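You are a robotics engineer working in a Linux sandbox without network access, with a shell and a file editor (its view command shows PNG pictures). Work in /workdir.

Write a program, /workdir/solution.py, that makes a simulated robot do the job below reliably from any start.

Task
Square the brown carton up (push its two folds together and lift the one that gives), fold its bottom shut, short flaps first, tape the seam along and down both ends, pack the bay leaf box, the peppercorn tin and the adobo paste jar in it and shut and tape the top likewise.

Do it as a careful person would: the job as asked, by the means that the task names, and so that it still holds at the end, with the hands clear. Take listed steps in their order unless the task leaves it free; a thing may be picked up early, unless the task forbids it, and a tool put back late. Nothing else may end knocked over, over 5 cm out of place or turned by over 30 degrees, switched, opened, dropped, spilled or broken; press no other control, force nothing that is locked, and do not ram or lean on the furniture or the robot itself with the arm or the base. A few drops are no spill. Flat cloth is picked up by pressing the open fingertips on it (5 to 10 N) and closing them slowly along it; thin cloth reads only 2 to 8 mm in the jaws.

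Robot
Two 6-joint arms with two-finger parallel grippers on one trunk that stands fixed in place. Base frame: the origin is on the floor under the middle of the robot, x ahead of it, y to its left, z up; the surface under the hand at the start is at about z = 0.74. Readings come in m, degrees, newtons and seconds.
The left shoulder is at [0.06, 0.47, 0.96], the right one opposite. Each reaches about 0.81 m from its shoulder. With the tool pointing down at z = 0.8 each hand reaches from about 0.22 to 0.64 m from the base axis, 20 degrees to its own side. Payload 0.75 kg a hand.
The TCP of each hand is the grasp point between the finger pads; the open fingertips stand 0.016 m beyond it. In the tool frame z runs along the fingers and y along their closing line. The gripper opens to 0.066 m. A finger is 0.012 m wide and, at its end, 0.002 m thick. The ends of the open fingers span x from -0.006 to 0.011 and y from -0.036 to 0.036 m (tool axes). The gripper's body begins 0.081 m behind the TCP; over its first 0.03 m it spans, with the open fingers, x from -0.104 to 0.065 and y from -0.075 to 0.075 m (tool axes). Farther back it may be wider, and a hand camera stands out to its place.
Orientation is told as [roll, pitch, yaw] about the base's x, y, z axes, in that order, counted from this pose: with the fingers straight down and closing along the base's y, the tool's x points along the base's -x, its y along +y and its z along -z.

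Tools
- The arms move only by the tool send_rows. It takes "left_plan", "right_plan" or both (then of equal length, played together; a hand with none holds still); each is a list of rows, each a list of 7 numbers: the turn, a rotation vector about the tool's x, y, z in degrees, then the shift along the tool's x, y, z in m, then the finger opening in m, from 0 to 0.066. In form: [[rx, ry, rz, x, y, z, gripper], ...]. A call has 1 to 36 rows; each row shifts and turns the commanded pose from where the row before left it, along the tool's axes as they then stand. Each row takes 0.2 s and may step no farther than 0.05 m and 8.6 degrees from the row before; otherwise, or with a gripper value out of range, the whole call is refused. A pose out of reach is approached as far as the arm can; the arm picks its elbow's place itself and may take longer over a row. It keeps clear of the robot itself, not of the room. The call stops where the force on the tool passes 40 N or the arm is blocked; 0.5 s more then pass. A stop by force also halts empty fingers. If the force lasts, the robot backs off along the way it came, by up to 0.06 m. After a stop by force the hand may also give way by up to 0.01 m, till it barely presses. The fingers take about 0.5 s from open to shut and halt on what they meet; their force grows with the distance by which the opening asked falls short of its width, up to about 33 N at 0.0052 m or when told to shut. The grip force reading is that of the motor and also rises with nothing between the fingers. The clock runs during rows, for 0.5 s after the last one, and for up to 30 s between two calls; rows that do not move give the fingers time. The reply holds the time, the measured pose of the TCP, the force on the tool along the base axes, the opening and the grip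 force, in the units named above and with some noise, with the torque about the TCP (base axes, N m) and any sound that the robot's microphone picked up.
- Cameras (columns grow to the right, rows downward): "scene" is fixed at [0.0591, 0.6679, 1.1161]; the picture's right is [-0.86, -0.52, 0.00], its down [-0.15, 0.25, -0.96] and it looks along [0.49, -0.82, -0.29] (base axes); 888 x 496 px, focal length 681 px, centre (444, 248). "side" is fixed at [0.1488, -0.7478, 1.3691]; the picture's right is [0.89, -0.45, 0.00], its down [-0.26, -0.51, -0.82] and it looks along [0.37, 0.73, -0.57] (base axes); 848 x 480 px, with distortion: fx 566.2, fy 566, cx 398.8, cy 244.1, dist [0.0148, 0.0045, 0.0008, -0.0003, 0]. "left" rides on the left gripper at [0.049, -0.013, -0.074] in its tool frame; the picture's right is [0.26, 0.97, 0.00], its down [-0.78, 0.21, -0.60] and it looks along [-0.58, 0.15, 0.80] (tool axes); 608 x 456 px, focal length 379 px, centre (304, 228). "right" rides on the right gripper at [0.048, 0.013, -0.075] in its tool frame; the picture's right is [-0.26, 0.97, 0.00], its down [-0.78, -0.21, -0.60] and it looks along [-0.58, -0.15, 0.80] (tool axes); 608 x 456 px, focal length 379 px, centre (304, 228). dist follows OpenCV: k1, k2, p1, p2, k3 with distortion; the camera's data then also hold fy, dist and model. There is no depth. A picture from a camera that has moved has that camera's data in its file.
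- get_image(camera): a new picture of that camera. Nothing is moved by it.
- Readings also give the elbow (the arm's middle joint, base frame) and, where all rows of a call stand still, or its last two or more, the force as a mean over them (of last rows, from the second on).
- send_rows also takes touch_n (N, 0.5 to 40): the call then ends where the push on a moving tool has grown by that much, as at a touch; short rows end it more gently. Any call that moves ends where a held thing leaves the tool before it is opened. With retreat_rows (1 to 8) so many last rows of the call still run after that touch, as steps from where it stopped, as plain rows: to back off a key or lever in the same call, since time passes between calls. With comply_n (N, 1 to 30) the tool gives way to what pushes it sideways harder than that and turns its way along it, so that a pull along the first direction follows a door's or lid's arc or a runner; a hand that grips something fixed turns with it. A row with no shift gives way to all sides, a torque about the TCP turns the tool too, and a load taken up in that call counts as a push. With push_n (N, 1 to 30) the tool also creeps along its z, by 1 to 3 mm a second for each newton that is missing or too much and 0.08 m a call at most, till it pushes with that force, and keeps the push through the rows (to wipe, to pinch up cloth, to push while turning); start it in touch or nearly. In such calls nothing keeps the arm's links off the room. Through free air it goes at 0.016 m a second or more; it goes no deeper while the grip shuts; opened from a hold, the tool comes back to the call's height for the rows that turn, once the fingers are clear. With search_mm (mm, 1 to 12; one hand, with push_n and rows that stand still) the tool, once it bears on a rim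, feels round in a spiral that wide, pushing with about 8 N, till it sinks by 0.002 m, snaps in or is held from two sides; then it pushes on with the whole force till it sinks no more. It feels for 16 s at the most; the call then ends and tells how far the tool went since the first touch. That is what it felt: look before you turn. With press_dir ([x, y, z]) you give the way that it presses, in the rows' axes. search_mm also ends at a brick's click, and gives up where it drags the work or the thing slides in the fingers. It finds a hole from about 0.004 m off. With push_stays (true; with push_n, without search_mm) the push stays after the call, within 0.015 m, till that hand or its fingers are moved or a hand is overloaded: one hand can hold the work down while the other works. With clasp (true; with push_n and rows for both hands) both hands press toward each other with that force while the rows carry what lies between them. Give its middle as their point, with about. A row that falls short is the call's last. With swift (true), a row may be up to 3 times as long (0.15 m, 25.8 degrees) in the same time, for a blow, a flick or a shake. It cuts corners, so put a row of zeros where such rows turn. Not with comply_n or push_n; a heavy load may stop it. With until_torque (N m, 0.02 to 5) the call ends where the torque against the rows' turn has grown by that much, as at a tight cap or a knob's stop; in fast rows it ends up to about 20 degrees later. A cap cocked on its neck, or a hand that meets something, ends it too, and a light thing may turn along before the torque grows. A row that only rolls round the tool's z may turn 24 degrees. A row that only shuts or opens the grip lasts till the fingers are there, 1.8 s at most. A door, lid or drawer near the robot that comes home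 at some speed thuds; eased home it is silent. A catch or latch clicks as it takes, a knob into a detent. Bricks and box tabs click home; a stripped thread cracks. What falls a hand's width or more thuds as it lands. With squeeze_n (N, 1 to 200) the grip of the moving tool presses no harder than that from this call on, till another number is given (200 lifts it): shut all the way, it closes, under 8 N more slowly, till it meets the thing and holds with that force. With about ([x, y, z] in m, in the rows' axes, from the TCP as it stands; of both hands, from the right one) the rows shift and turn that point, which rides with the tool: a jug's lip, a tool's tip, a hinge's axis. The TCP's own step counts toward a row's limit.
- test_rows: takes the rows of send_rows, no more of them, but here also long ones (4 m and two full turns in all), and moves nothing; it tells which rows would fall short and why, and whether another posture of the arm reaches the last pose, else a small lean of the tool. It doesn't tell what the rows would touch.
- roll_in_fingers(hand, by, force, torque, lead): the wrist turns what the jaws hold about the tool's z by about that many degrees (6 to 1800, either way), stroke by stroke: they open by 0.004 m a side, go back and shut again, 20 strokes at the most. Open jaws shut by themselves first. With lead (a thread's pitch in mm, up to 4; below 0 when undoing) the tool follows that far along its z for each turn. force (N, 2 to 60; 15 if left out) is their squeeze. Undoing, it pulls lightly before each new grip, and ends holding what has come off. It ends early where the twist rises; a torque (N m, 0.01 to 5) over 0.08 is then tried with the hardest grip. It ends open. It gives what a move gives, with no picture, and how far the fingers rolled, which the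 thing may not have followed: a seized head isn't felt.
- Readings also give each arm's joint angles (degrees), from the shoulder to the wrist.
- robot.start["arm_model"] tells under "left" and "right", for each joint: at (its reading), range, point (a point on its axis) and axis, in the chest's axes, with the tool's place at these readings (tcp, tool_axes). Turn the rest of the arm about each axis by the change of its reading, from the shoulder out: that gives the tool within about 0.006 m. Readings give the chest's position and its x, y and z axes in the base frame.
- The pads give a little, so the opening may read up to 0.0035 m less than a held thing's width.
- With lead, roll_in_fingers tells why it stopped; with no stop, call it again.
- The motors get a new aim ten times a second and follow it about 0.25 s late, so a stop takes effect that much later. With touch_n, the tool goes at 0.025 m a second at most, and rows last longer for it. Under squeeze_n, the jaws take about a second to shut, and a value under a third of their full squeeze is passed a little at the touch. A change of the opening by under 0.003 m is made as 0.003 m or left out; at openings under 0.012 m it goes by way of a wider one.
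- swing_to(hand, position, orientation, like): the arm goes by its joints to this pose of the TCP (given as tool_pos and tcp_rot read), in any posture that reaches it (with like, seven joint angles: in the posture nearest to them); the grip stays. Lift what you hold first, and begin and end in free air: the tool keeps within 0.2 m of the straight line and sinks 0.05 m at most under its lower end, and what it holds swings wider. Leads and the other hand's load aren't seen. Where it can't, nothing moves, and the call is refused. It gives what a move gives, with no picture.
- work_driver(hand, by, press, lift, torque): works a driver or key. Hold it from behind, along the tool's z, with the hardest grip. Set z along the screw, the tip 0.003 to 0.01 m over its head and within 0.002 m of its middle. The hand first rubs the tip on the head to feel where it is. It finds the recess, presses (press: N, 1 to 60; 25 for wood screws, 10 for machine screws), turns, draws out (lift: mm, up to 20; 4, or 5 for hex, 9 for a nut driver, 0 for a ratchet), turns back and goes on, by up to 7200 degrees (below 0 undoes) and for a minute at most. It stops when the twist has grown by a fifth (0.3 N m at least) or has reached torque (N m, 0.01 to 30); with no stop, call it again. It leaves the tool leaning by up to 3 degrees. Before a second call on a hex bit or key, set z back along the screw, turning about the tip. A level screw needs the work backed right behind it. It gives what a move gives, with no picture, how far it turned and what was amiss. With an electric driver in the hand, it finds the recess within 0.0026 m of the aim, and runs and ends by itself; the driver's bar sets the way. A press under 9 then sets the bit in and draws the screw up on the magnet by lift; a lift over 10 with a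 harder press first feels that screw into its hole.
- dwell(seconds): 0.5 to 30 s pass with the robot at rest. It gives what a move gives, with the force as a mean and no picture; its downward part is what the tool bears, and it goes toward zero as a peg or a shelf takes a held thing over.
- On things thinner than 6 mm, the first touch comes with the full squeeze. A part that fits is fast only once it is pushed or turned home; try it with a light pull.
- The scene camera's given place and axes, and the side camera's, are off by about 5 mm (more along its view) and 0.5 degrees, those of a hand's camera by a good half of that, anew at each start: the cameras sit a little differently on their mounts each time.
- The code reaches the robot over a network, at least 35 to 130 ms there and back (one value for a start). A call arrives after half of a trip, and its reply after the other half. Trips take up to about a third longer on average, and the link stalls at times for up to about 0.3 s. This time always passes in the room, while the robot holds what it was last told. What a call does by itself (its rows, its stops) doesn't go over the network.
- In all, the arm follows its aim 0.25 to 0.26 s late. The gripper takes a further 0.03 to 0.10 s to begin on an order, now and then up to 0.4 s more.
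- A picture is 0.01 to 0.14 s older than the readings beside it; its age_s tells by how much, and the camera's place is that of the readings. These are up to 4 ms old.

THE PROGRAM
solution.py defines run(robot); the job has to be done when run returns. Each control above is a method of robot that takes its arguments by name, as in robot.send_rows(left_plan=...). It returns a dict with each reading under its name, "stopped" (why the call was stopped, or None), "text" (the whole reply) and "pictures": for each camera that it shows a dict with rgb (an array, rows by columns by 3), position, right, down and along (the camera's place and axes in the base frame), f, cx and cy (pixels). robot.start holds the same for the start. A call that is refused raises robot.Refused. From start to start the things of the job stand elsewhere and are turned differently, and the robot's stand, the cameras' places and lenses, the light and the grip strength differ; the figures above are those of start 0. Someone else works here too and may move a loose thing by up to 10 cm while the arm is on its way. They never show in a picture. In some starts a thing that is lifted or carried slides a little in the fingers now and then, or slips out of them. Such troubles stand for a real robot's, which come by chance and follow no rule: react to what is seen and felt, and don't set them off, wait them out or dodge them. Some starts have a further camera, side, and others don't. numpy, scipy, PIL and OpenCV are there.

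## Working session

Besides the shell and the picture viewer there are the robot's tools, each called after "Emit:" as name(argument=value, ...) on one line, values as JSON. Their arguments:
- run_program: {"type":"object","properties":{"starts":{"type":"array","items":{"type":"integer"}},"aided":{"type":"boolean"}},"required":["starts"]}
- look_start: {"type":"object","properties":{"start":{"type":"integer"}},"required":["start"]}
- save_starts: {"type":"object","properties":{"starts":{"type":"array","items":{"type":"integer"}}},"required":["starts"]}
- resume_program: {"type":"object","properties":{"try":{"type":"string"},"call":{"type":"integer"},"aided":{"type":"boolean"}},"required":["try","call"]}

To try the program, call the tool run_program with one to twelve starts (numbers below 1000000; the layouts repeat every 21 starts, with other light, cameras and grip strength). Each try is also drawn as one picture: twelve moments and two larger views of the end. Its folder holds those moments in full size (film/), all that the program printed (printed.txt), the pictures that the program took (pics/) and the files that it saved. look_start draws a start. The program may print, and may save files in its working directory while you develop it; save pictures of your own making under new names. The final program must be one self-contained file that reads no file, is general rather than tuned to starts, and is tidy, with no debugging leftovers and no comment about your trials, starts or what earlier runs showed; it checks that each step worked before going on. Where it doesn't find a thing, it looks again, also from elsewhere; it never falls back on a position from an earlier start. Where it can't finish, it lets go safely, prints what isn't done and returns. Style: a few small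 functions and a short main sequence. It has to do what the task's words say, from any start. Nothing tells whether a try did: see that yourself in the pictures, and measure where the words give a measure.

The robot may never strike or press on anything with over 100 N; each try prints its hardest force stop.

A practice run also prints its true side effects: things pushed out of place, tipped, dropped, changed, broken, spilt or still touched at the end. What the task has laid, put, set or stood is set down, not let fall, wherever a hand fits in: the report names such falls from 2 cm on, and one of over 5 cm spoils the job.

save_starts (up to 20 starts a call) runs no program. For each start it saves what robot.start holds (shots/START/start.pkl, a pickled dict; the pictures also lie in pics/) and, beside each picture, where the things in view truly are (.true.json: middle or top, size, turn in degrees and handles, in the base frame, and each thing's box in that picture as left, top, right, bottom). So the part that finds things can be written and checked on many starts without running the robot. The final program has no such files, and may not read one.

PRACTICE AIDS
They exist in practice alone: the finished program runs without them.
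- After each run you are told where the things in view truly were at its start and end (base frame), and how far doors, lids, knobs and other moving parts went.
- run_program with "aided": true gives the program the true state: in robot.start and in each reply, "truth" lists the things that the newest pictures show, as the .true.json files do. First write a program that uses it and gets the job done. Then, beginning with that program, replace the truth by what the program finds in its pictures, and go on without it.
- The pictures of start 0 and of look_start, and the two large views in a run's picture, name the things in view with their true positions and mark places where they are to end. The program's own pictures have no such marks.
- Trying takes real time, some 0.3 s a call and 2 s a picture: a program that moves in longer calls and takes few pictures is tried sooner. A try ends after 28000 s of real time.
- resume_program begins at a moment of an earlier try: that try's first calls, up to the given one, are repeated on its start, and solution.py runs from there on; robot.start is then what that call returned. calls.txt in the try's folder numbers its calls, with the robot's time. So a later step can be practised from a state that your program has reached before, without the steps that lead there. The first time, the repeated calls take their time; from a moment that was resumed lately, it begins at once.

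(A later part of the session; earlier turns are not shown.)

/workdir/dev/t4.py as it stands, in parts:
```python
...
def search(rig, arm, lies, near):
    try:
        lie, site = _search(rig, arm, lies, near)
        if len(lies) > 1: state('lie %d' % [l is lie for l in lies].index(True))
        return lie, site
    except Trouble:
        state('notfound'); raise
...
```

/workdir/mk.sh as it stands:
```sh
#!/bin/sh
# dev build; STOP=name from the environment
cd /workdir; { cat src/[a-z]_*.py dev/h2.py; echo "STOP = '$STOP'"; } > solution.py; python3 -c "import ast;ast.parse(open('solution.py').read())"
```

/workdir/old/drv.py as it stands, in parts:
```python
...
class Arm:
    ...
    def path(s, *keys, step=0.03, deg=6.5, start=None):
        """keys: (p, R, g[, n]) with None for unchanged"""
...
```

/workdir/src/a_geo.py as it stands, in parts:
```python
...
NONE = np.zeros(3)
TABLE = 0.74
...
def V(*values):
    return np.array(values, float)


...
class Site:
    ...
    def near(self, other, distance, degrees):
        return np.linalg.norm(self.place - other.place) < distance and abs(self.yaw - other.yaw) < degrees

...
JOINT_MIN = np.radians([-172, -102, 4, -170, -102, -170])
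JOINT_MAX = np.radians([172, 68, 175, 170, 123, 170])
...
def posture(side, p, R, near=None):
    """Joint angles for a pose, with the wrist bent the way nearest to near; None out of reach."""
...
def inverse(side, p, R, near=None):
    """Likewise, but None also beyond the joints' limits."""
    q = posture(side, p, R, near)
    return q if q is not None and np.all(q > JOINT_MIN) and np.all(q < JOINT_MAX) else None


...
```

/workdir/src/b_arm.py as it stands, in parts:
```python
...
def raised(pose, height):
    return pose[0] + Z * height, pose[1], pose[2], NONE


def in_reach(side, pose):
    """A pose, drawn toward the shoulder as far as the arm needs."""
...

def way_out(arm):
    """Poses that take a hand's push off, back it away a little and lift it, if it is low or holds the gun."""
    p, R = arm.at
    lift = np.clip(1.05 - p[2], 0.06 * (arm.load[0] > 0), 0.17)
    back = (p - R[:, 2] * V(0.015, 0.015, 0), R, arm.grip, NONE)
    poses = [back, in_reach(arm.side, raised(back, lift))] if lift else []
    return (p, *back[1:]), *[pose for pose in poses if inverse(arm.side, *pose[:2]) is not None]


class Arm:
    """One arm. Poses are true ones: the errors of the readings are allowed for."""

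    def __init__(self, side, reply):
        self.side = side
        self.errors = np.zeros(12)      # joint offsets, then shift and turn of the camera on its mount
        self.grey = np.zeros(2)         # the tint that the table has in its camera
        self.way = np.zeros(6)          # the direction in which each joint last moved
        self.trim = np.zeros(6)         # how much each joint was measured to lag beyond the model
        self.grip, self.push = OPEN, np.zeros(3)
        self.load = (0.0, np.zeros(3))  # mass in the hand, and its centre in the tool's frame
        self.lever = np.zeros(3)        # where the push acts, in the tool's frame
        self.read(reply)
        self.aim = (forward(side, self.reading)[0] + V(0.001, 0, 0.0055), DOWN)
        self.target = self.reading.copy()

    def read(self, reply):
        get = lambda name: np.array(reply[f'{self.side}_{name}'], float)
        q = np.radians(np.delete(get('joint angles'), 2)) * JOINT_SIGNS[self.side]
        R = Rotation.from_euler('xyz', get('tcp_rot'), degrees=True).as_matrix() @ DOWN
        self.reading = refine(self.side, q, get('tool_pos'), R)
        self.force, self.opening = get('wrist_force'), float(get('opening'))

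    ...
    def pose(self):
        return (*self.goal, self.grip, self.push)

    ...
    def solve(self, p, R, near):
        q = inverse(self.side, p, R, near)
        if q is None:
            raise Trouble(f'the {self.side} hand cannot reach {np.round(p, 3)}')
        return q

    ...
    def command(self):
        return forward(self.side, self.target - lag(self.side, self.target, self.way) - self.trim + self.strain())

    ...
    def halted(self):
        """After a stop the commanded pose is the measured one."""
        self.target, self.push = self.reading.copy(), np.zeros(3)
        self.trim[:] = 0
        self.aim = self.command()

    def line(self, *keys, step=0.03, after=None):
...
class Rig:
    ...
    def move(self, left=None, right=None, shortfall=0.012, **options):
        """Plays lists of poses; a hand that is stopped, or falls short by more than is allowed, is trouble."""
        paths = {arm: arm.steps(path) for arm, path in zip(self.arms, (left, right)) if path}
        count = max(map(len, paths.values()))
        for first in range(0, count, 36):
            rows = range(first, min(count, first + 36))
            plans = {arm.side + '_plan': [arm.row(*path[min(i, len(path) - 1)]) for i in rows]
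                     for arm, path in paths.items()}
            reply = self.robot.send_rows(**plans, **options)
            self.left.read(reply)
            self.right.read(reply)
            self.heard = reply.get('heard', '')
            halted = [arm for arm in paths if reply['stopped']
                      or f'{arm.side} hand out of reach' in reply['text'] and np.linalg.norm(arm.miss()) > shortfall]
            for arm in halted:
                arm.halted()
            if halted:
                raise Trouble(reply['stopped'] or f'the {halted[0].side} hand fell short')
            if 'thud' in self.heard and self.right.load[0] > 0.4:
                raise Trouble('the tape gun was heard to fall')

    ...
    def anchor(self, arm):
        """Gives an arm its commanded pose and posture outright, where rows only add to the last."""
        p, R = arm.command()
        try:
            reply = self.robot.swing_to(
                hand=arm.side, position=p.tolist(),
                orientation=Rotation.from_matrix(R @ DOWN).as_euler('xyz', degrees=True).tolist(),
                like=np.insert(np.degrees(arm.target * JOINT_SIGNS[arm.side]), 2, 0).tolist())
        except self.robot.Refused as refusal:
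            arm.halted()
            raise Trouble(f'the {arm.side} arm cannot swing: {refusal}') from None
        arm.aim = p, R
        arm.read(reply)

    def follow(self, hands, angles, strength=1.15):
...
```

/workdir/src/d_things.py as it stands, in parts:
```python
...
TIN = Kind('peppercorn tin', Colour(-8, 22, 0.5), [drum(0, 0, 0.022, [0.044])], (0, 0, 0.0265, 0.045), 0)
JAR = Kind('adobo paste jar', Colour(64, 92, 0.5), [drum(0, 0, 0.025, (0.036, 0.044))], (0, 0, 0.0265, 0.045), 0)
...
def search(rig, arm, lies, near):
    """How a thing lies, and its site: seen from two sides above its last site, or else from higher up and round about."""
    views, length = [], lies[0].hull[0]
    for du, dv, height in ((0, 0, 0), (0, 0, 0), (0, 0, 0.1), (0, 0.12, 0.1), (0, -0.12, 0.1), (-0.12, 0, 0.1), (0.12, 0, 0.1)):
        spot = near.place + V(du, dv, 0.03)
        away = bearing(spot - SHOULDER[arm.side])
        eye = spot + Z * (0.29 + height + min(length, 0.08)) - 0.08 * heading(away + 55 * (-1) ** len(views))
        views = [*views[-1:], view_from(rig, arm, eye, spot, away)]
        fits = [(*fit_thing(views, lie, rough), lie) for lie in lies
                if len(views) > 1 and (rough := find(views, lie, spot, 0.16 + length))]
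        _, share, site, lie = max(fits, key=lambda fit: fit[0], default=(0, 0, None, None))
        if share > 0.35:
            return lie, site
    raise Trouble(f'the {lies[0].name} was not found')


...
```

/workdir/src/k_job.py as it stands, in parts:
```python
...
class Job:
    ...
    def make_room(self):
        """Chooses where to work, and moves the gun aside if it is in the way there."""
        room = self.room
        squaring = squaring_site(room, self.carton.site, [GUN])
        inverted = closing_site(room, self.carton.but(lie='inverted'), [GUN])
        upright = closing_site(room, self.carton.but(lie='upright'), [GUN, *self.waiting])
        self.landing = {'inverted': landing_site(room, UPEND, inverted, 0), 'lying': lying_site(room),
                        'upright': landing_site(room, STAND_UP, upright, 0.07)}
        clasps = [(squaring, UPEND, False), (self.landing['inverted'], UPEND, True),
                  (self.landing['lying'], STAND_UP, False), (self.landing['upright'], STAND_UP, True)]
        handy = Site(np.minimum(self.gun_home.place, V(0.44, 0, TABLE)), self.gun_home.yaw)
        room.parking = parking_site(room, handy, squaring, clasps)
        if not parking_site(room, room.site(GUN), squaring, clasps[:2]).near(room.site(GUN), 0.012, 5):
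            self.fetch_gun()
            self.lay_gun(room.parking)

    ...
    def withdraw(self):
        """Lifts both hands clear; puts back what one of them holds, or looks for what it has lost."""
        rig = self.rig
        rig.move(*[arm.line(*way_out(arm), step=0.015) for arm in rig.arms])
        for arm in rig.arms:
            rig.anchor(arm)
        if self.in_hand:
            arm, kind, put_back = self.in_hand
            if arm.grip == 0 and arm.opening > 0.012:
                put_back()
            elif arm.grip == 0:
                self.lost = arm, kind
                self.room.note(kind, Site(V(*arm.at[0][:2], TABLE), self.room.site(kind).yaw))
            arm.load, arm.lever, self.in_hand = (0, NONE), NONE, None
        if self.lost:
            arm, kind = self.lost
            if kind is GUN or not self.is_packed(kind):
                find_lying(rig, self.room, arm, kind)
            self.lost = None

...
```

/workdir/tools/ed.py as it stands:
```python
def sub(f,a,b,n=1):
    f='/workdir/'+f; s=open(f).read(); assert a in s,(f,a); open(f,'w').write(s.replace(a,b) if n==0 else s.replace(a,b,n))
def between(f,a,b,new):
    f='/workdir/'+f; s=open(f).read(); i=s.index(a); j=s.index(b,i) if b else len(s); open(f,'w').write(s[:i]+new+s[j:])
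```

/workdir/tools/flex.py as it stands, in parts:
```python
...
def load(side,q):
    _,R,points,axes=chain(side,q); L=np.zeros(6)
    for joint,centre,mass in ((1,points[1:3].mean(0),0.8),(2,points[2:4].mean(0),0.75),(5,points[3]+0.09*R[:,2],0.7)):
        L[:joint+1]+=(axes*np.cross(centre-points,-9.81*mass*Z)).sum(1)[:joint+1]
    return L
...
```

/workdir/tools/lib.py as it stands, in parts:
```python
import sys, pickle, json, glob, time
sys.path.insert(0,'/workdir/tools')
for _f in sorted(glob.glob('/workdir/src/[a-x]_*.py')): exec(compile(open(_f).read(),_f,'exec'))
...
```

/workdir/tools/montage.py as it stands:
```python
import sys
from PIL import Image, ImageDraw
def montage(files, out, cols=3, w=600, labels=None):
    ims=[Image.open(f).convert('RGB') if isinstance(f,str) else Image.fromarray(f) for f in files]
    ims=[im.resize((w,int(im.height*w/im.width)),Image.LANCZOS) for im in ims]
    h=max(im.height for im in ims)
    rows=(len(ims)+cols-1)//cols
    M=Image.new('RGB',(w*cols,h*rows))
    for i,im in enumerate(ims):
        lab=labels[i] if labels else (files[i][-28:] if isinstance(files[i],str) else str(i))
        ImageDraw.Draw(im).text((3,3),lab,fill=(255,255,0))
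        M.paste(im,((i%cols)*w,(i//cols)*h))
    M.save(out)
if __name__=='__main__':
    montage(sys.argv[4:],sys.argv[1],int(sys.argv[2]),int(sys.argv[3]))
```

```bash
cd /workdir && cat > /tmp/e1.py <<'EOF'
import sys; sys.path.insert(0,'/workdir/tools')
from ed import *
between('src/b_arm.py','def way_out(arm):','class Arm:','''def way_out(arm):
    """Poses that take a hand's push off, back it away a little and lift it, if it is low or holds the gun."""
    p, R = arm.at
    lift = np.clip(1.05 - p[2], 0.06 * (arm.load[0] > 0), 0.17)
    back = (p - R[:, 2] * V(0.015, 0.015, 0), R, arm.grip, NONE)
    poses = (p, *back[1:]), back, in_reach(arm.side, raised(back, lift))
    return [pose for pose in poses if lift and inverse(arm.side, *pose[:2]) is not None]


''')
sub('src/b_arm.py','''        q = inverse(self.side, p, R, near)
        if q is None:
''','''        """Joint angles for a pose: within their limits, or hardly farther out than they are."""
        q, now = posture(self.side, p, R, near), self.reading + self.errors[:6]
        if q is None or np.any(q < np.minimum(JOINT_MIN, now - 0.03)) or np.any(q > np.maximum(JOINT_MAX, now + 0.03)):
''')
sub('src/b_arm.py',"count = max(map(len, paths.values()))","count = max(map(len, paths.values()), default=0)")
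sub('src/b_arm.py',"""        self.lever = np.zeros(3)        # where the push acts, in the tool's frame
""","""        self.lever = np.zeros(3)        # where the push acts, in the tool's frame
        self.adrift = False             # whether a stop has left its commanded pose in doubt
""")
sub('src/b_arm.py',"""        self.trim[:] = 0
        self.aim = self.command()
""","""        self.trim[:] = 0
        self.aim, self.adrift = self.command(), True
""")
sub('src/b_arm.py',"""        arm.aim = p, R
        arm.read(reply)
""","""        arm.aim, arm.adrift = (p, R), False
        arm.read(reply)
""")
sub('src/k_job.py',"""        for arm in rig.arms:
            rig.anchor(arm)
""","""        for arm in rig.arms:
            if arm.adrift:
                rig.anchor(arm)
""")
sub('src/k_job.py',"V(0.44, 0, TABLE)","V(0.49, 0, TABLE)")
EOF
python3 /tmp/e1.py; grep -h "saw tape gun" runs/074_*/log.txt | awk '{print}' | sed -n '1~6p' | head -30 | cut -c1-140; grep -h "saw .*box\|saw .*tin\|saw .*jar" runs/074_*/log.txt | awk '{print $NF}' | sort -n | awk '{a[NR]=$1} END {print a[1],a[2],a[3],a[int(NR/10)],a[int(NR/2)],a[NR],NR}'
```

```text
      saw tape gun [ 0.431 -0.611] -5.2 err [2 2] -0.2  share 0.82 views 2 h 0.06 px 23029
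      saw tape gun [ 0.432 -0.105] -103.2 err [ 48 336] -35.2 old share 0.32 views 2 h 0.1 px 1935
      saw tape gun [ 0.505 -0.551] -1.1 err [-1 -6] -1.1  share 0.75 views 2 h 0.06 px 23287
      saw tape gun [ 0.508 -0.647] -2.1 err [ 0 -4] -0.1  share 0.53 views 1 h 0.06 px 27517
      saw tape gun [ 0.506 -0.648] -2.1 err [ 0 -5] -0.1  share 0.58 views 1 h 0.06 px 26152
      saw tape gun [ 0.403 -0.704] 11.9 err [-6 -2] -2.1  share 0.73 views 1 h 0.06 px 25095
      saw tape gun [ 0.403 -0.705] 12.5 err [-7 -2] -1.5  share 0.78 views 1 h 0.06 px 26095
      saw tape gun [ 0.54  -0.651] 3.9 err [-1 -2] -0.1  share 0.78 views 1 h 0.06 px 26807
      saw tape gun [ 0.34  -0.594] 8.9 err [9 3] -0.1 old share 0.88 views 2 h 0.06 px 24436
      saw tape gun [ 0.337 -0.663] 8.3 err [10  3] 0.3 old share 0.89 views 2 h 0.06 px 23716
      saw tape gun [ 0.338 -0.679] 13.5 err [-7 -1] -1.5 old share 0.82 views 2 h 0.06 px 23927
      saw tape gun [ 0.344 -0.678] 12.8 err [-6  0] -1.2 old share 0.80 views 2 h 0.06 px 23200
      saw tape gun [ 0.471 -0.668] -11.0 err [4 0] -1.0 old share 0.80 views 2 h 0.06 px 23078
      saw tape gun [ 0.474 -0.669] -11.4 err [3 1] -0.4  share 0.76 views 2 h 0.06 px 23176
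      saw tape gun [ 0.497 -0.637] 5.6 err [-5 -5] -1.4  share 0.69 views 1 h 0.06 px 25851
      saw tape gun [ 0.543 -0.687] -17.5 err [ 6 -2] -0.5  share 0.74 views 1 h 0.06 px 28131
      saw tape gun [ 0.513 -0.536] 24.4 err [-5  1] -0.6  share 0.91 views 2 h 0.06 px 23683
      saw tape gun [ 0.601 -0.67 ] -150.0 err [29 10] 7.0  share 0.25 views 2 h 0.1 px 10637
      saw tape gun [ 0.491 -0.658] 0.5 err [10  9] 0.5 old share 0.88 views 2 h 0.06 px 23623
      saw tape gun [ 0.492 -0.66 ] 1.7 err [10  9] 0.7 old share 0.86 views 2 h 0.06 px 23872
      saw tape gun [ 0.511 -0.659] -0.5 err [ 5 -3] -0.5 old share 0.82 views 2 h 0.06 px 23917
      saw tape gun [ 0.521 -0.656] -0.5 err [ 5 -2] -0.5  share 0.80 views 2 h 0.06 px 23284
-4544 -1637 -1477 840 9120 41032 206
```

```bash
cd /workdir && python3 - <<'EOF'
import re,glob,collections
d=collections.defaultdict(list)
for f in glob.glob('runs/07[0-9]_*/log.txt')+glob.glob('runs/06[0-9]_*/log.txt'):
    for l in open(f):
        m=re.search(r'saw (.*?) \[.*err \[ *(-?\d+) +(-?\d+)\].*share ([\d.]+) views 2 h ([\d.]+) px (-?\d+)',l)
        if m and float(m[4])>0.35:
            good=abs(int(m[2]))<25 and abs(int(m[3]))<25
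            d[m[1],m[5],good].append(int(m[6]))
for k,v in sorted(d.items()):
    v=sorted(v); print(k,len(v),v[:5],v[len(v)//2],v[-1])
EOF
```

```text
('adobo paste jar', '0.045', True) 68 [-1218, -620, -520, -518, -508] 4739 6757
('bay leaf box', '0.04', True) 88 [5790, 6140, 6681, 6703, 6847] 9220 13539
('bay leaf box', '0.05', True) 5 [6065, 6561, 8420, 8923, 8945] 8420 8945
('bay leaf box', '0.09', True) 1 [6960] 6960 6960
('flat carton', '0.013', False) 2 [135414, 137089] 137089 137089
('flat carton', '0.013', True) 82 [126956, 129452, 129923, 129984, 130304] 139398 156890
('peppercorn tin', '0.045', True) 66 [-1477, -898, -869, -845, -808] 2677 3662
('tape gun', '0.06', False) 66 [-1246, -917, -762, -514, -430] 3674 18452
('tape gun', '0.06', True) 446 [-9032, -8671, -7226, -7192, -7022] 22683 25762
('tape gun', '0.1', False) 63 [-295, 173, 265, 401, 427] 12136 26753
('tape gun', '0.1', True) 6 [6513, 8593, 9676, 10605, 18143] 10605 21685
('tray', '0.014', True) 42 [28196, 28692, 36195, 38143, 38397] 43187 51235
```

```bash
cd /workdir && grep -E "saw (adobo|pepper).*views 2.*px -" runs/06[0-9]_*/log.txt runs/07[0-9]_*/log.txt | cut -c1-150 | head -20; python3 - <<'EOF'
import re,glob,collections
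d=collections.defaultdict(list)
for f in glob.glob('/workdir/runs/078_*/log.txt'):
    L=open(f).read().split('\n'); grp=[]
    for l in L+['']:
        m=re.search(r'saw tape gun \[.*err \[ *(-?\d+) +(-?\d+)\].*share ([\d.]+) views 2 h ([\d.]+) px (-?\d+)',l)
        if m: grp.append((int(m[5]),float(m[3]),m[4],int(m[1]),int(m[2])))
        elif 'found' in l: pass
        elif grp:
            b=max(grp); d[b[2],abs(b[3])<45 and abs(b[4])<45].append(b[:2]); grp=[]
for k,v in sorted(d.items()):
    v=sorted(v); print(k,len(v),v[:12],v[len(v)//2],v[-1])
EOF
```

```text
runs/074_start412/log.txt:      saw peppercorn tin [0.328 0.063] -180.0 err [-2 -3]   share 0.65 views 2 h 0.045 px -845
runs/074_start412/log.txt:      saw adobo paste jar [0.328 0.065] -180.0 err [-2 -4]   share 0.55 views 2 h 0.045 px -200
runs/074_start412/log.txt:      saw adobo paste jar [0.328 0.065] -180.0 err [-2 -4]   share 0.55 views 2 h 0.045 px -139
runs/074_start413/log.txt:      saw adobo paste jar [0.296 0.064] -180.0 err [-2 -2]   share 0.50 views 2 h 0.045 px -518
runs/074_start414/log.txt:      saw peppercorn tin [0.34  0.059] -180.0 err [-3 -2]   share 0.57 views 2 h 0.045 px -869
runs/074_start414/log.txt:      saw adobo paste jar [0.335 0.06 ] -180.0 err [-4 -2]   share 0.61 views 2 h 0.045 px -508
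runs/074_start415/log.txt:      saw peppercorn tin [0.283 0.043] -180.0 err [1 2]   share 0.57 views 2 h 0.045 px -808
runs/074_start415/log.txt:      saw adobo paste jar [0.281 0.049] -180.0 err [1 2]   share 0.40 views 2 h 0.045 px -1218
runs/074_start416/log.txt:      saw peppercorn tin [ 0.329 -0.009] -180.0 err [ -31 -117]   share 0.15 views 2 h 0.045 px -45
runs/074_start416/log.txt:      saw adobo paste jar [0.329 0.064] -180.0 err [-7 -1]   share 0.50 views 2 h 0.045 px -369
runs/074_start417/log.txt:      saw peppercorn tin [0.33  0.035] -180.0 err [1 1]   share 0.49 views 2 h 0.045 px -1477
runs/074_start417/log.txt:      saw adobo paste jar [0.331 0.036] -180.0 err [0 1]   share 0.48 views 2 h 0.045 px -520
runs/074_start421/log.txt:      saw peppercorn tin [0.33  0.068] -180.0 err [-8  6]   share 0.70 views 2 h 0.045 px -274
runs/074_start421/log.txt:      saw adobo paste jar [0.33  0.065] -180.0 err [-8  5]   share 0.59 views 2 h 0.045 px -339
runs/074_start422/log.txt:      saw peppercorn tin [0.33  0.061] -180.0 err [ 0 -1]   share 0.60 views 2 h 0.045 px -898
runs/074_start422/log.txt:      saw adobo paste jar [0.328 0.055] -180.0 err [ 0 -2]   share 0.51 views 2 h 0.045 px -620
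runs/077_start423/log.txt:      saw adobo paste jar [0.476 0.113] -180.0 err [ 41 -31]   share 0.30 views 2 h 0.045 px -1351
('0.06', False) 6 [(-514, 0.38), (-243, 0.34), (-136, 0.75), (5347, 0.18), (5935, 0.4), (6082, 0.72)] (5347, 0.18) (6082, 0.72)
('0.06', True) 190 [(1153, 0.9), (2449, 0.69), (2864, 0.37), (3022, 0.49), (4137, 0.61), (4636, 0.59), (5126, 0.62), (5275, 0.57), (5328, 0.62), (5432, 0.48), (5467, 0.54), (5472, 0.62)] (22475, 0.7) (25762, 0.69)
('0.1', False) 5 [(-295, 0.6), (485, 0.55), (6326, 0.21), (14832, 0.37), (18290, 0.43)] (6326, 0.21) (18290, 0.43)
('0.1', True) 23 [(4841, 0.44), (5754, 0.52), (6513, 0.38), (7861, 0.18), (7984, 0.17), (10071, 0.61), (10605, 0.59), (11720, 0.58), (12136, 0.65), (13782, 0.59), (14176, 0.56), (18143, 0.38)] (18143, 0.38) (26753, 0.72)
```

```bash
cd /workdir && grep -n -B6 -A6 "px -1477" runs/074_start417/log.txt | cut -c1-150; ls runs/074_start417/pics | wc -l; ls runs/074_start417/pics | head -3; ls runs/074_start417/
```

```text
219-[483] lifted t=854 l:e-0/4/-2 F1/0/-7 o51 r:e2/-1/0 F4/-1/1 o66 w 89.3 b 90/90/90/90 t 0/-0/0/-0 349/-194/792 83/90 | 432/152/843 78/0 in hand -2/
220-      kept peppercorn tin 25803 0.01
221-[490] put t=860 l:e-2/1/-1 F2/-2/3 o51 r:e2/-1/0 F2/-1/-0 o66 w 89.3 b 90/90/90/90 t 0/-0/0/-0 349/-194/792 83/90 | 329/35/762 114/0 in hand -0/-1
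222-[491] let go t=863 l:e-1/-0/1 F2/-4/-6 o66 r:e2/-1/0 F2/-0/0 o66 w 89.3 b 90/90/90/90 t 0/-0/0/-0 349/-194/792 83/90 | 329/34/761 114/0 in hand 8/
223-    route peppercorn tin 0.0 Grasp(side='right', azimuth=np.float64(46.86865763593896), tilt=27, along=0.0, lean=0, veer=0) None
224-      found peppercorn tin 0.39
225:      saw peppercorn tin [0.33  0.035] -180.0 err [1 1]   share 0.49 views 2 h 0.045 px -1477
226-      saw peppercorn tin [0.329 0.035] -180.0 err [0 1]   share 1.00 views 1 h 0.045 px 9010
227-      saw peppercorn tin [0.329 0.035] -180.0 err [0 1]   share 1.00 views 1 h 0.045 px 9601
228-      miss [-1.  0. -1.]
229-[507] gripped t=891 l:e-5/-0/-1 F3/-2/1 o66 r:e-1/2/-0 F-3/-6/3 o51 w 89.3 b 90/90/90/90 t 0/-0/0/-0 349/-194/792 83/90 | 328/35/761 114/0 in hand
230-[509] lifted t=895 l:e-5/-0/-1 F3/-1/0 o66 r:e-3/-1/-3 F1/2/-7 o51 w 89.3 b 90/90/90/90 t 0/-0/0/-0 349/-194/792 83/90 | 326/33/958 113/1 in hand 
231-      kept peppercorn tin 14829 0.08
304
000_left.json
000_left.png
000_right.json
calls.txt
film
film.png
log.pkl
log.txt
pics
printed.txt
solution.py
```

```bash
cd /workdir && sed -n 490,506p runs/074_start417/calls.txt; ls runs/074_start417/pics/*.png | sed 's/.*\///' | tr '\n' ' '
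```

```text
490 860.4 s send_rows
491 863.2 s send_rows
492 867.0 s send_rows
493 872.1 s send_rows
494 872.2 s get_image
495 877.6 s send_rows
496 877.7 s get_image
497 880.5 s send_rows
498 882.1 s send_rows
499 882.2 s get_image
500 883.2 s send_rows
501 883.3 s get_image
502 884.1 s send_rows
503 885.0 s send_rows
504 886.0 s send_rows
505 887.6 s send_rows
506 888.4 s send_rows
000_left.png 000_right.png 000_scene.png 000_side.png 004_right.png 006_right.png 009_right.png 011_right.png 014_right.png 016_right.png 020_left.png 023_left.png 026_left.png 028_left.png 031_left.png 035_right.png 037_right.png 039_left.png 042_left.png 044_left.png 047_left.png 049_left.png 052_left.png 054_left.png 057_left.png 061_right.png 063_right.png 066_right.png 093_right.png 095_right.png 106_right.png 108_right.png 133_left.png 134_right.png 152_left.png 153_right.png 174_left.png 175_right.png 208_left.png 209_right.png 239_right.png 241_right.png 243_right.png 246_right.png 289_left.png 290_right.png 292_right.png 306_left.png 307_right.png 320_left.png 321_right.png 335_left.png 336_right.png 342_right.png 344_right.png 347_right.png 386_left.png 387_right.png 389_right.png 405_left.png 406_right.png 423_left.png 424_right.png 427_left.png 429_left.png 432_left.png 434_left.png 443_left.png 445_left.png 455_right.png 457_right.png 460_right.png 462_right.png 470_right.png 476_right.png 478_right.png 480_right.png 482_left.png 483_right.png 486_right.png 489_right.png 492_right.png 494_right.png 502_right.png 504_right.png 513_right.png 516_left.png 517_right.png 520_left.png 522_left.png 525_left.png 527_left.png 532_left.png 534_left.png 544_right.png 547_right.png 550_right.png 552_right.png 559_right.png 561_right.png 571_right.png 573_left.png 574_right.png 578_left.png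 580_left.png 583_left.png 585_left.png 591_left.png 593_left.png 603_right.png 606_right.png 609_right.png 611_right.png 617_right.png 619_right.png 626_right.png 628_left.png 629_right.png 644_left.png 645_right.png 663_left.png 664_right.png 694_left.png 695_right.png 723_right.png 725_right.png 727_right.png 730_right.png 766_left.png 767_right.png 769_right.png 785_left.png 786_right.png 800_left.png 801_right.png 813_left.png 814_right.png 819_left.png 820_right.png 825_left.png 826_right.png 831_left.png 832_right.png 837_left.png 838_right.png 843_right.png 845_right.png 847_right.png 849_right.png 852_right.png 873_right.png 875_right.png 
```

```bash
cd /workdir && python3 tools/montage.py /tmp/m.png 2 608 runs/074_start417/pics/492_right.png runs/074_start417/pics/494_right.png
```

```text
(no output)
```

View /tmp/m.png

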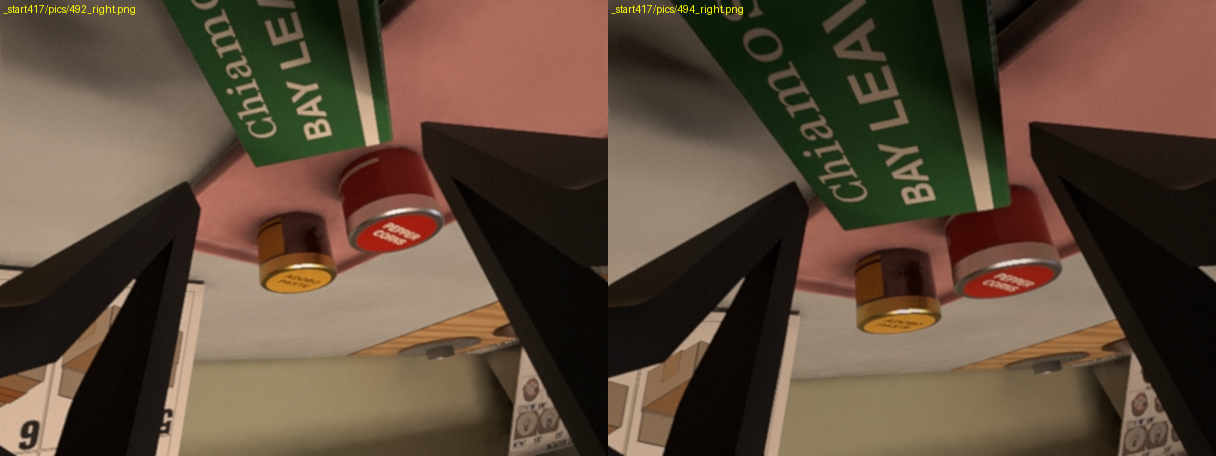

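```bash
cd /workdir && python3 tools/montage.py /tmp/m.png 2 608 runs/074_start417/pics/544_right.png runs/074_start417/pics/547_right.png
```

```text
(no output)
```

View /tmp/m.png

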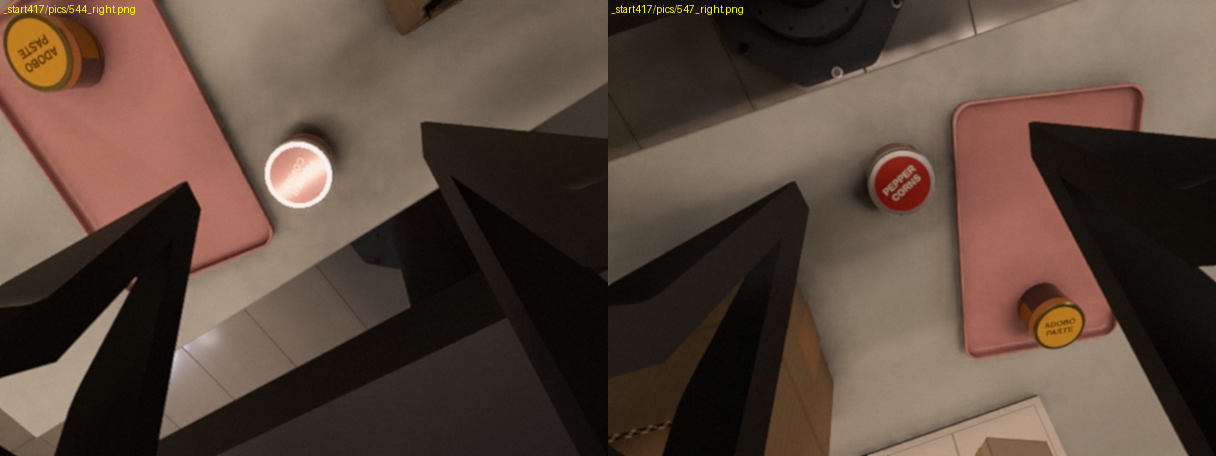

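```bash
cd /workdir && cat > /tmp/e2.py <<'EOF'
import sys; sys.path.insert(0,'/workdir/tools')
from ed import *
sub('src/d_things.py',"spot = near.place + V(du, dv, 0.03)\n","spot = np.clip(near.place + V(du, dv, 0.03), V(0.28, -0.8, 0), V(0.68, 0.45, 1))\n")
sub('src/d_things.py',"""        _, share, site, lie = max(fits, key=lambda fit: fit[0], default=(0, 0, None, None))
        if share > 0.35:
""","""        pixels, share, site, lie = max(fits, key=lambda fit: fit[0], default=(0, 0, None, None))
        if share > 0.35 and (pixels > 1000 or lie is TIN or lie is JAR):      # a lid may glare in one picture
""")
EOF
python3 /tmp/e2.py; ./mk.sh && ./dry | tail -30
```

```text
FAILED survey ['e "/workdir/src/k_job.py", line 28, in survey', 'orkdir/src/d_things.py", line 81, in look_for', '/workdir/src/d_things.py", line 77, in search'] the tape gun was not found
# 12 t 66 calls 21 
FAILED survey ['e "/workdir/src/k_job.py", line 28, in survey', 'orkdir/src/d_things.py", line 81, in look_for', '/workdir/src/d_things.py", line 77, in search'] the tape gun was not found
# 14 t 65 calls 21 
FAILED survey ['e "/workdir/src/k_job.py", line 28, in survey', 'orkdir/src/d_things.py", line 81, in look_for', '/workdir/src/d_things.py", line 77, in search'] the tape gun was not found
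# 16 t 72 calls 22 
FAILED survey ['e "/workdir/src/k_job.py", line 28, in survey', 'orkdir/src/d_things.py", line 81, in look_for', '/workdir/src/d_things.py", line 77, in search'] the tape gun was not found
# 18 t 66 calls 21 
FAILED survey ['e "/workdir/src/k_job.py", line 28, in survey', 'orkdir/src/d_things.py", line 81, in look_for', '/workdir/src/d_things.py", line 77, in search'] the tape gun was not found
# 20 t 65 calls 21 
FAILED survey ['e "/workdir/src/k_job.py", line 28, in survey', 'orkdir/src/d_things.py", line 81, in look_for', '/workdir/src/d_things.py", line 77, in search'] the tape gun was not found
# 1 t 65 calls 21 
FAILED survey ['e "/workdir/src/k_job.py", line 28, in survey', 'orkdir/src/d_things.py", line 81, in look_for', '/workdir/src/d_things.py", line 77, in search'] the tape gun was not found
# 3 t 66 calls 21 
FAILED survey ['e "/workdir/src/k_job.py", line 28, in survey', 'orkdir/src/d_things.py", line 81, in look_for', '/workdir/src/d_things.py", line 77, in search'] the tape gun was not found
# 5 t 65 calls 21 
FAILED survey ['e "/workdir/src/k_job.py", line 28, in survey', 'orkdir/src/d_things.py", line 81, in look_for', '/workdir/src/d_things.py", line 77, in search'] the tape gun was not found
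# 7 t 66 calls 21 
FAILED survey ['e "/workdir/src/k_job.py", line 28, in survey', 'orkdir/src/d_things.py", line 81, in look_for', '/workdir/src/d_things.py", line 77, in search'] the tape gun was not found
# 9 t 65 calls 21 
FAILED survey ['e "/workdir/src/k_job.py", line 28, in survey', 'orkdir/src/d_things.py", line 81, in look_for', '/workdir/src/d_things.py", line 77, in search'] the tape gun was not found
# 11 t 64 calls 21 
FAILED survey ['e "/workdir/src/k_job.py", line 28, in survey', 'orkdir/src/d_things.py", line 81, in look_for', '/workdir/src/d_things.py", line 77, in search'] the tape gun was not found
# 13 t 66 calls 21 
FAILED survey ['e "/workdir/src/k_job.py", line 28, in survey', 'orkdir/src/d_things.py", line 81, in look_for', '/workdir/src/d_things.py", line 77, in search'] the tape gun was not found
# 15 t 64 calls 21 
FAILED survey ['e "/workdir/src/k_job.py", line 28, in survey', 'orkdir/src/d_things.py", line 81, in look_for', '/workdir/src/d_things.py", line 77, in search'] the tape gun was not found
# 17 t 71 calls 22 
FAILED survey ['e "/workdir/src/k_job.py", line 28, in survey', 'orkdir/src/d_things.py", line 81, in look_for', '/workdir/src/d_things.py", line 77, in search'] the tape gun was not found
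# 19 t 67 calls 21 
```

```bash
cd /workdir && grep -n "fit_thing" tools/dry2.py | cut -c1-250
```

```text
35:fit_thing=lambda views,kind,rough: (1,1,rough)
```

```bash
cd /workdir && sed -i 's/rough: (1,1,rough)/rough: (5000,1,rough)/' tools/dry2.py && ./dry | tail -30
```

```text
# 0 t 1098 calls 507 b_spin:steer:200 l j5 11; pack1:pick:89 l peppercorn tin 6
# 2 t 1093 calls 507 
# 4 t 1144 calls 507 pack1:pick:89 l peppercorn tin 5; t_tape1:fold_long_flaps:119 l platform 8; t_tape1:fold_long_flaps:127 l platform 8
# 6 t 1068 calls 499 
# 8 t 1078 calls 500 pack1:pick:89 r adobo paste jar -3; pack1:pick:90 r adobo paste jar 3; pack1:pick:95 r adobo paste jar 3; pack2:put_in:130 r span 0.583
# 10 t 1117 calls 508 
# 12 t 1126 calls 513 pack3:put_in:122 r span 0.589; pack3:put_in:124 r span 0.586; pack3:put_in:130 r span 0.593; pack3:_ip:40 r span 0.590
# 14 t 1110 calls 512 square:square:114 l peppercorn tin 5; square:square:122 l peppercorn tin 6; pack1:pick:89 r peppercorn tin 5
# 16 t 1122 calls 514 t_tape1:fold_long_flaps:119 l platform 7; t_tape1:fold_long_flaps:127 l platform 7; t_spin:steer:200 l platform 5; t_spin:steer:202 l platform 5; t_spin:steer:203 l platform 9; t_spin:steer:206 l platform 9; t_spin:steer:200 l platform -2; t_spin:steer:202 l platform -2; t_spin:steer:203 l platform -2; t_spin:steer:206 l platform -2
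# 18 t 1140 calls 519 
# 20 t 1060 calls 481 
# 1 t 1129 calls 501 b_spin:steer:200 l j5 11
# 3 t 1121 calls 501 
# 5 t 1141 calls 518 
# 7 t 1155 calls 516 square:swivel:33 r platform 9; square:swivel:35 r platform 9; square:swivel:36 r platform 10
# 9 t 1137 calls 519 t_tape1:fold_long_flaps:119 l platform 12; t_tape1:fold_long_flaps:127 l platform 12; t_spin:steer:200 l platform 5; t_spin:steer:202 l platform 5; t_spin:steer:203 l platform 8; t_spin:steer:206 l platform 8
# 11 t 1127 calls 501 
# 13 t 1130 calls 519 
# 15 t 1118 calls 501 t_spin:steer:200 l platform 11
# 17 t 1072 calls 494 square:square:114 l bay leaf box -8; square:square:122 l tray 5 bay leaf box -0; stand:tumble:178 l bay leaf box 5
# 19 t 1131 calls 489 
```

Emit:
run_program(starts=[441,442,443,444,445,446,447,448,449,450,451,452], aided=true)

```text
start 441: the program ran to its end; ended at 1540 s after 856 calls; force stops 0; side effects: none; picture: runs/079_start441/film.png
truly, at the start (base frame, m): brown carton middle [0.483, -0.139, 0.742], turned -95.0 degrees; bay leaf box middle [0.592, 0.153, 0.762], turned -111.0 degrees; brown carton inside top [0.438, -0.135, 0.818], turned -95.0 degrees; peppercorn tin middle [0.519, 0.186, 0.764], turned -115.0 degrees; adobo paste jar middle [0.446, 0.219, 0.764], turned -115.0 degrees; brown carton front bottom flap middle [0.394, -0.131, 0.742], turned to 0.0 degrees (shut 90.0, open 0.0); brown carton back bottom flap middle [0.382, -0.281, 0.751], turned to 0.0 degrees (shut 90.0, open 0.0); brown carton left bottom flap middle [0.401, -0.097, 0.748], turned to 0.0 degrees (shut 90.0, open 0.0); brown carton back wall middle [0.47, -0.288, 0.751], turned to 178.0 degrees (shut 90.0, open 0.0); brown carton left wall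 middle [0.486, -0.104, 0.748], turned to 2.0 degrees (shut 90.0, open 0.0); pink tray middle [0.519, 0.186, 0.747], turned -115.0 degrees; brown carton front top flap middle [0.571, -0.147, 0.742], turned to 0.0 degrees (shut 90.0, open 0.0); brown carton left top flap middle [0.571, -0.111, 0.748], turned to 0.0 degrees (shut 90.0, open 0.0); brown carton back top flap middle [0.559, -0.296, 0.751], turned to 0.0 degrees (shut 90.0, open 0.0); red tape gun middle [0.518, -0.537, 0.769], turned 25.0 degrees
truly, at the end (base frame, m): brown carton middle [0.503, -0.177, 0.792], turned -101.0 degrees; bay leaf box middle [0.392, -0.201, 0.765], turned 172.0 degrees; brown carton inside top [0.428, -0.163, 0.748], turned -101.0 degrees; peppercorn tin middle [0.387, -0.118, 0.768], turned 18.0 degrees; adobo paste jar middle [0.475, -0.146, 0.767], turned -163.0 degrees; red tape gun middle [0.515, -0.539, 0.769], turned 25.0 degrees; brown carton left top flap middle [0.441, -0.092, 0.839], turned to 90.0 degrees (shut 90.0, open 0.0); brown carton back top flap middle [0.389, -0.158, 0.843], turned to 90.3 degrees (shut 90.0, open 0.0); brown carton front top flap middle [0.466, -0.17, 0.843], turned to 90.3 degrees (shut 90.0, open 0.0); brown carton left wall middle [0.448, -0.054, 0.792], turned to 89.3 degrees (shut 90.0, open 0.0); brown carton right top flap middle [0.414, -0.237, 0.839], turned to 90.0 degrees (shut 90.0, open 0.0); brown carton right wall middle [0.407, -0.274, 0.792], turned to 89.3 degrees (shut 90.0, open 0.0); brown carton back wall middle [0.352, -0.151, 0.792], turned to 90.7 degrees (shut 90.0, open 0.0); brown carton left bottom flap middle [0.441, -0.092, 0.745], turned to 89.7 degrees (shut 90.0, open 0.0); brown carton back bottom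 flap middle [0.389, -0.158, 0.742], turned to 90.0 degrees (shut 90.0, open 0.0); brown carton front bottom flap middle [0.466, -0.17, 0.742], turned to 90.0 degrees (shut 90.0, open 0.0)
truly, parts that move: brown carton front bottom flap turns from 90 (shut) to 0 (open) degrees: 0 at the start, 0 to 90.3 on the way, 90 at the end; brown carton back bottom flap turns from 90 (shut) to 0 (open) degrees: 0 at the start, 0 to 90.3 on the way, 90 at the end; brown carton left bottom flap turns from 90 (shut) to 0 (open) degrees: 0 at the start, 0 to 122.6 on the way, 89.7 at the end; brown carton back wall turns from 90 (shut) to 0 (open) degrees: 178 at the start, 45 to 178 on the way, 90.7 at the end; brown carton left wall turns from 90 (shut) to 0 (open) degrees: 2 at the start, 2 to 135 on the way, 89.3 at the end; brown carton front top flap turns from 90 (shut) to 0 (open) degrees: 0 at the start, -2.9 to 90.3 on the way, 90.3 at the end; brown carton left top flap turns from 90 (shut) to 0 (open) degrees: 0 at the start, 0 to 116.4 on the way, 90 at the end; brown carton back top flap turns from 90 (shut) to 0 (open) degrees: 0 at the start, -0.6 to 90.3 on the way, 90.3 at the end
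The carton is packed, and taped below and above.

start 442: the program ran to its end; ended at 1426 s after 778 calls; force stops 0; side effects: none; picture: runs/079_start442/film.png
truly, at the start (base frame, m): brown carton middle [0.482, -0.206, 0.742], turned -95.0 degrees; bay leaf box middle [0.541, 0.04, 0.762], turned -163.0 degrees; brown carton inside top [0.438, -0.202, 0.818], turned -95.0 degrees; peppercorn tin middle [0.523, 0.118, 0.764], turned -167.0 degrees; adobo paste jar middle [0.506, 0.196, 0.764], turned -167.0 degrees; pink tray middle [0.523, 0.118, 0.747], turned -167.0 degrees; brown carton left bottom flap middle [0.401, -0.164, 0.748], turned to 0.0 degrees (shut 90.0, open 0.0); brown carton front bottom flap middle [0.394, -0.198, 0.742], turned to 0.0 degrees (shut 90.0, open 0.0); brown carton left wall middle [0.485, -0.171, 0.748], turned to 2.0 degrees (shut 90.0, open 0.0); brown carton back bottom flap middle [0.38, -0.348, 0.751], turned to 0.0 degrees (shut 90.0, open 0.0); brown carton back wall middle [0.469, -0.356, 0.751], turned to 178.0 degrees (shut 90.0, open 0.0); brown carton left top flap middle [0.57, -0.179, 0.748], turned to 0.0 degrees (shut 90.0, open 0.0); brown carton front top flap middle [0.571, -0.214, 0.742], turned to 0.0 degrees (shut 90.0, open 0.0); brown carton back top flap middle [0.557, -0.364, 0.751], turned to 0.0 degrees (shut 90.0, open 0.0)
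truly, at the end (base frame, m): brown carton middle [0.509, -0.176, 0.792], turned -100.0 degrees; bay leaf box middle [0.397, -0.205, 0.765], turned -10.0 degrees; brown carton inside top [0.434, -0.162, 0.748], turned -100.0 degrees; peppercorn tin middle [0.393, -0.117, 0.768], turned -30.0 degrees; adobo paste jar middle [0.476, -0.136, 0.767], turned 147.0 degrees; brown carton left top flap middle [0.447, -0.091, 0.839], turned to 90.0 degrees (shut 90.0, open 0.0); red tape gun middle [0.485, -0.642, 0.769], turned 0.0 degrees; brown carton back top flap middle [0.395, -0.157, 0.843], turned to 90.3 degrees (shut 90.0, open 0.0); brown carton front top flap middle [0.472, -0.169, 0.843], turned to 90.3 degrees (shut 90.0, open 0.0); brown carton left wall middle [0.453, -0.053, 0.792], turned to 89.2 degrees (shut 90.0, open 0.0); brown carton back wall middle [0.358, -0.151, 0.792], turned to 90.8 degrees (shut 90.0, open 0.0); brown carton right top flap middle [0.42, -0.236, 0.839], turned to 90.0 degrees (shut 90.0, open 0.0); brown carton left bottom flap middle [0.447, -0.091, 0.745], turned to 89.7 degrees (shut 90.0, open 0.0); brown carton back bottom flap middle [0.395, -0.157, 0.742], turned to 90.0 degrees (shut 90.0, open 0.0); brown carton right wall middle [0.414, -0.273, 0.792], turned to 89.2 degrees (shut 90.0, open 0.0); brown carton front bottom flap middle [0.472, -0.169, 0.742], turned to 90.0 degrees (shut 90.0, open 0.0)
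truly, parts that move: brown carton left bottom flap turns from 90 (shut) to 0 (open) degrees: 0 at the start, 0 to 121.1 on the way, 89.7 at the end; brown carton front bottom flap turns from 90 (shut) to 0 (open) degrees: 0 at the start, -0.3 to 90.7 on the way, 90 at the end; brown carton left wall turns from 90 (shut) to 0 (open) degrees: 2 at the start, 2 to 135 on the way, 89.2 at the end; brown carton back bottom flap turns from 90 (shut) to 0 (open) degrees: 0 at the start, -0.1 to 90.3 on the way, 90 at the end; brown carton back wall turns from 90 (shut) to 0 (open) degrees: 178 at the start, 45 to 178 on the way, 90.8 at the end; brown carton left top flap turns from 90 (shut) to 0 (open) degrees: 0 at the start, 0 to 113.6 on the way, 90 at the end; brown carton front top flap turns from 90 (shut) to 0 (open) degrees: 0 at the start, -1.2 to 90.3 on the way, 90.3 at the end; brown carton back top flap turns from 90 (shut) to 0 (open) degrees: 0 at the start, -0.8 to 90.3 on the way, 90.3 at the end
The carton is packed, and taped below and above.

start 443: the program ran to its end; ended at 1371 s after 782 calls; force stops 0; side effects: none; picture: runs/079_start443/film.png
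truly, at the start (base frame, m): brown carton middle [0.492, -0.137, 0.742], turned -90.0 degrees; bay leaf box middle [0.56, 0.326, 0.762], turned -39.0 degrees; brown carton inside top [0.447, -0.137, 0.818], turned -90.0 degrees; peppercorn tin middle [0.505, 0.267, 0.764], turned -43.0 degrees; adobo paste jar middle [0.45, 0.209, 0.764], turned -43.0 degrees; brown carton left bottom flap middle [0.407, -0.102, 0.748], turned to 0.0 degrees (shut 90.0, open 0.0); brown carton front bottom flap middle [0.403, -0.137, 0.742], turned to 0.0 degrees (shut 90.0, open 0.0); brown carton left wall middle [0.492, -0.102, 0.748], turned to 2.0 degrees (shut 90.0, open 0.0); brown carton back bottom flap middle [0.403, -0.287, 0.751], turned to 0.0 degrees (shut 90.0, open 0.0); brown carton right bottom flap middle [0.407, -0.322, 0.744], turned to -0.0 degrees (shut 90.0, open 0.0); brown carton back wall middle [0.492, -0.287, 0.751], turned to 178.0 degrees (shut 90.0, open 0.0); brown carton left top flap middle [0.577, -0.102, 0.748], turned to 0.0 degrees (shut 90.0, open 0.0); brown carton front top flap middle [0.581, -0.137, 0.742], turned to 0.0 degrees (shut 90.0, open 0.0); brown carton right wall middle [0.492, -0.322, 0.744], turned to 2.0 degrees (shut 90.0, open 0.0); pink tray middle [0.505, 0.267, 0.747], turned -43.0 degrees; brown carton back top flap middle [0.58, -0.287, 0.751], turned to 0.0 degrees (shut 90.0, open 0.0)
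truly, at the end (base frame, m): brown carton middle [0.498, -0.172, 0.792], turned -100.0 degrees; bay leaf box middle [0.385, -0.206, 0.765], turned 170.0 degrees; brown carton inside top [0.422, -0.159, 0.748], turned -100.0 degrees; peppercorn tin middle [0.381, -0.114, 0.768], turned 54.0 degrees; adobo paste jar middle [0.468, -0.135, 0.767], turned -87.0 degrees; red tape gun middle [0.507, -0.494, 0.769], turned -1.0 degrees; brown carton left top flap middle [0.435, -0.087, 0.839], turned to 90.0 degrees (shut 90.0, open 0.0); brown carton right top flap middle [0.409, -0.232, 0.839], turned to 90.0 degrees (shut 90.0, open 0.0); brown carton back top flap middle [0.384, -0.154, 0.843], turned to 90.3 degrees (shut 90.0, open 0.0); brown carton right wall middle [0.403, -0.27, 0.792], turned to 89.4 degrees (shut 90.0, open 0.0); brown carton front top flap middle [0.46, -0.165, 0.843], turned to 90.3 degrees (shut 90.0, open 0.0); brown carton left wall middle [0.441, -0.049, 0.792], turned to 89.4 degrees (shut 90.0, open 0.0); brown carton back wall middle [0.346, -0.147, 0.792], turned to 90.6 degrees (shut 90.0, open 0.0); brown carton right bottom flap middle [0.409, -0.232, 0.745], turned to 89.7 degrees (shut 90.0, open 0.0); brown carton left bottom flap middle [0.435, -0.087, 0.745], turned to 89.7 degrees (shut 90.0, open 0.0); brown carton back bottom flap middle [0.384, -0.154, 0.742], turned to 90.0 degrees (shut 90.0, open 0.0)
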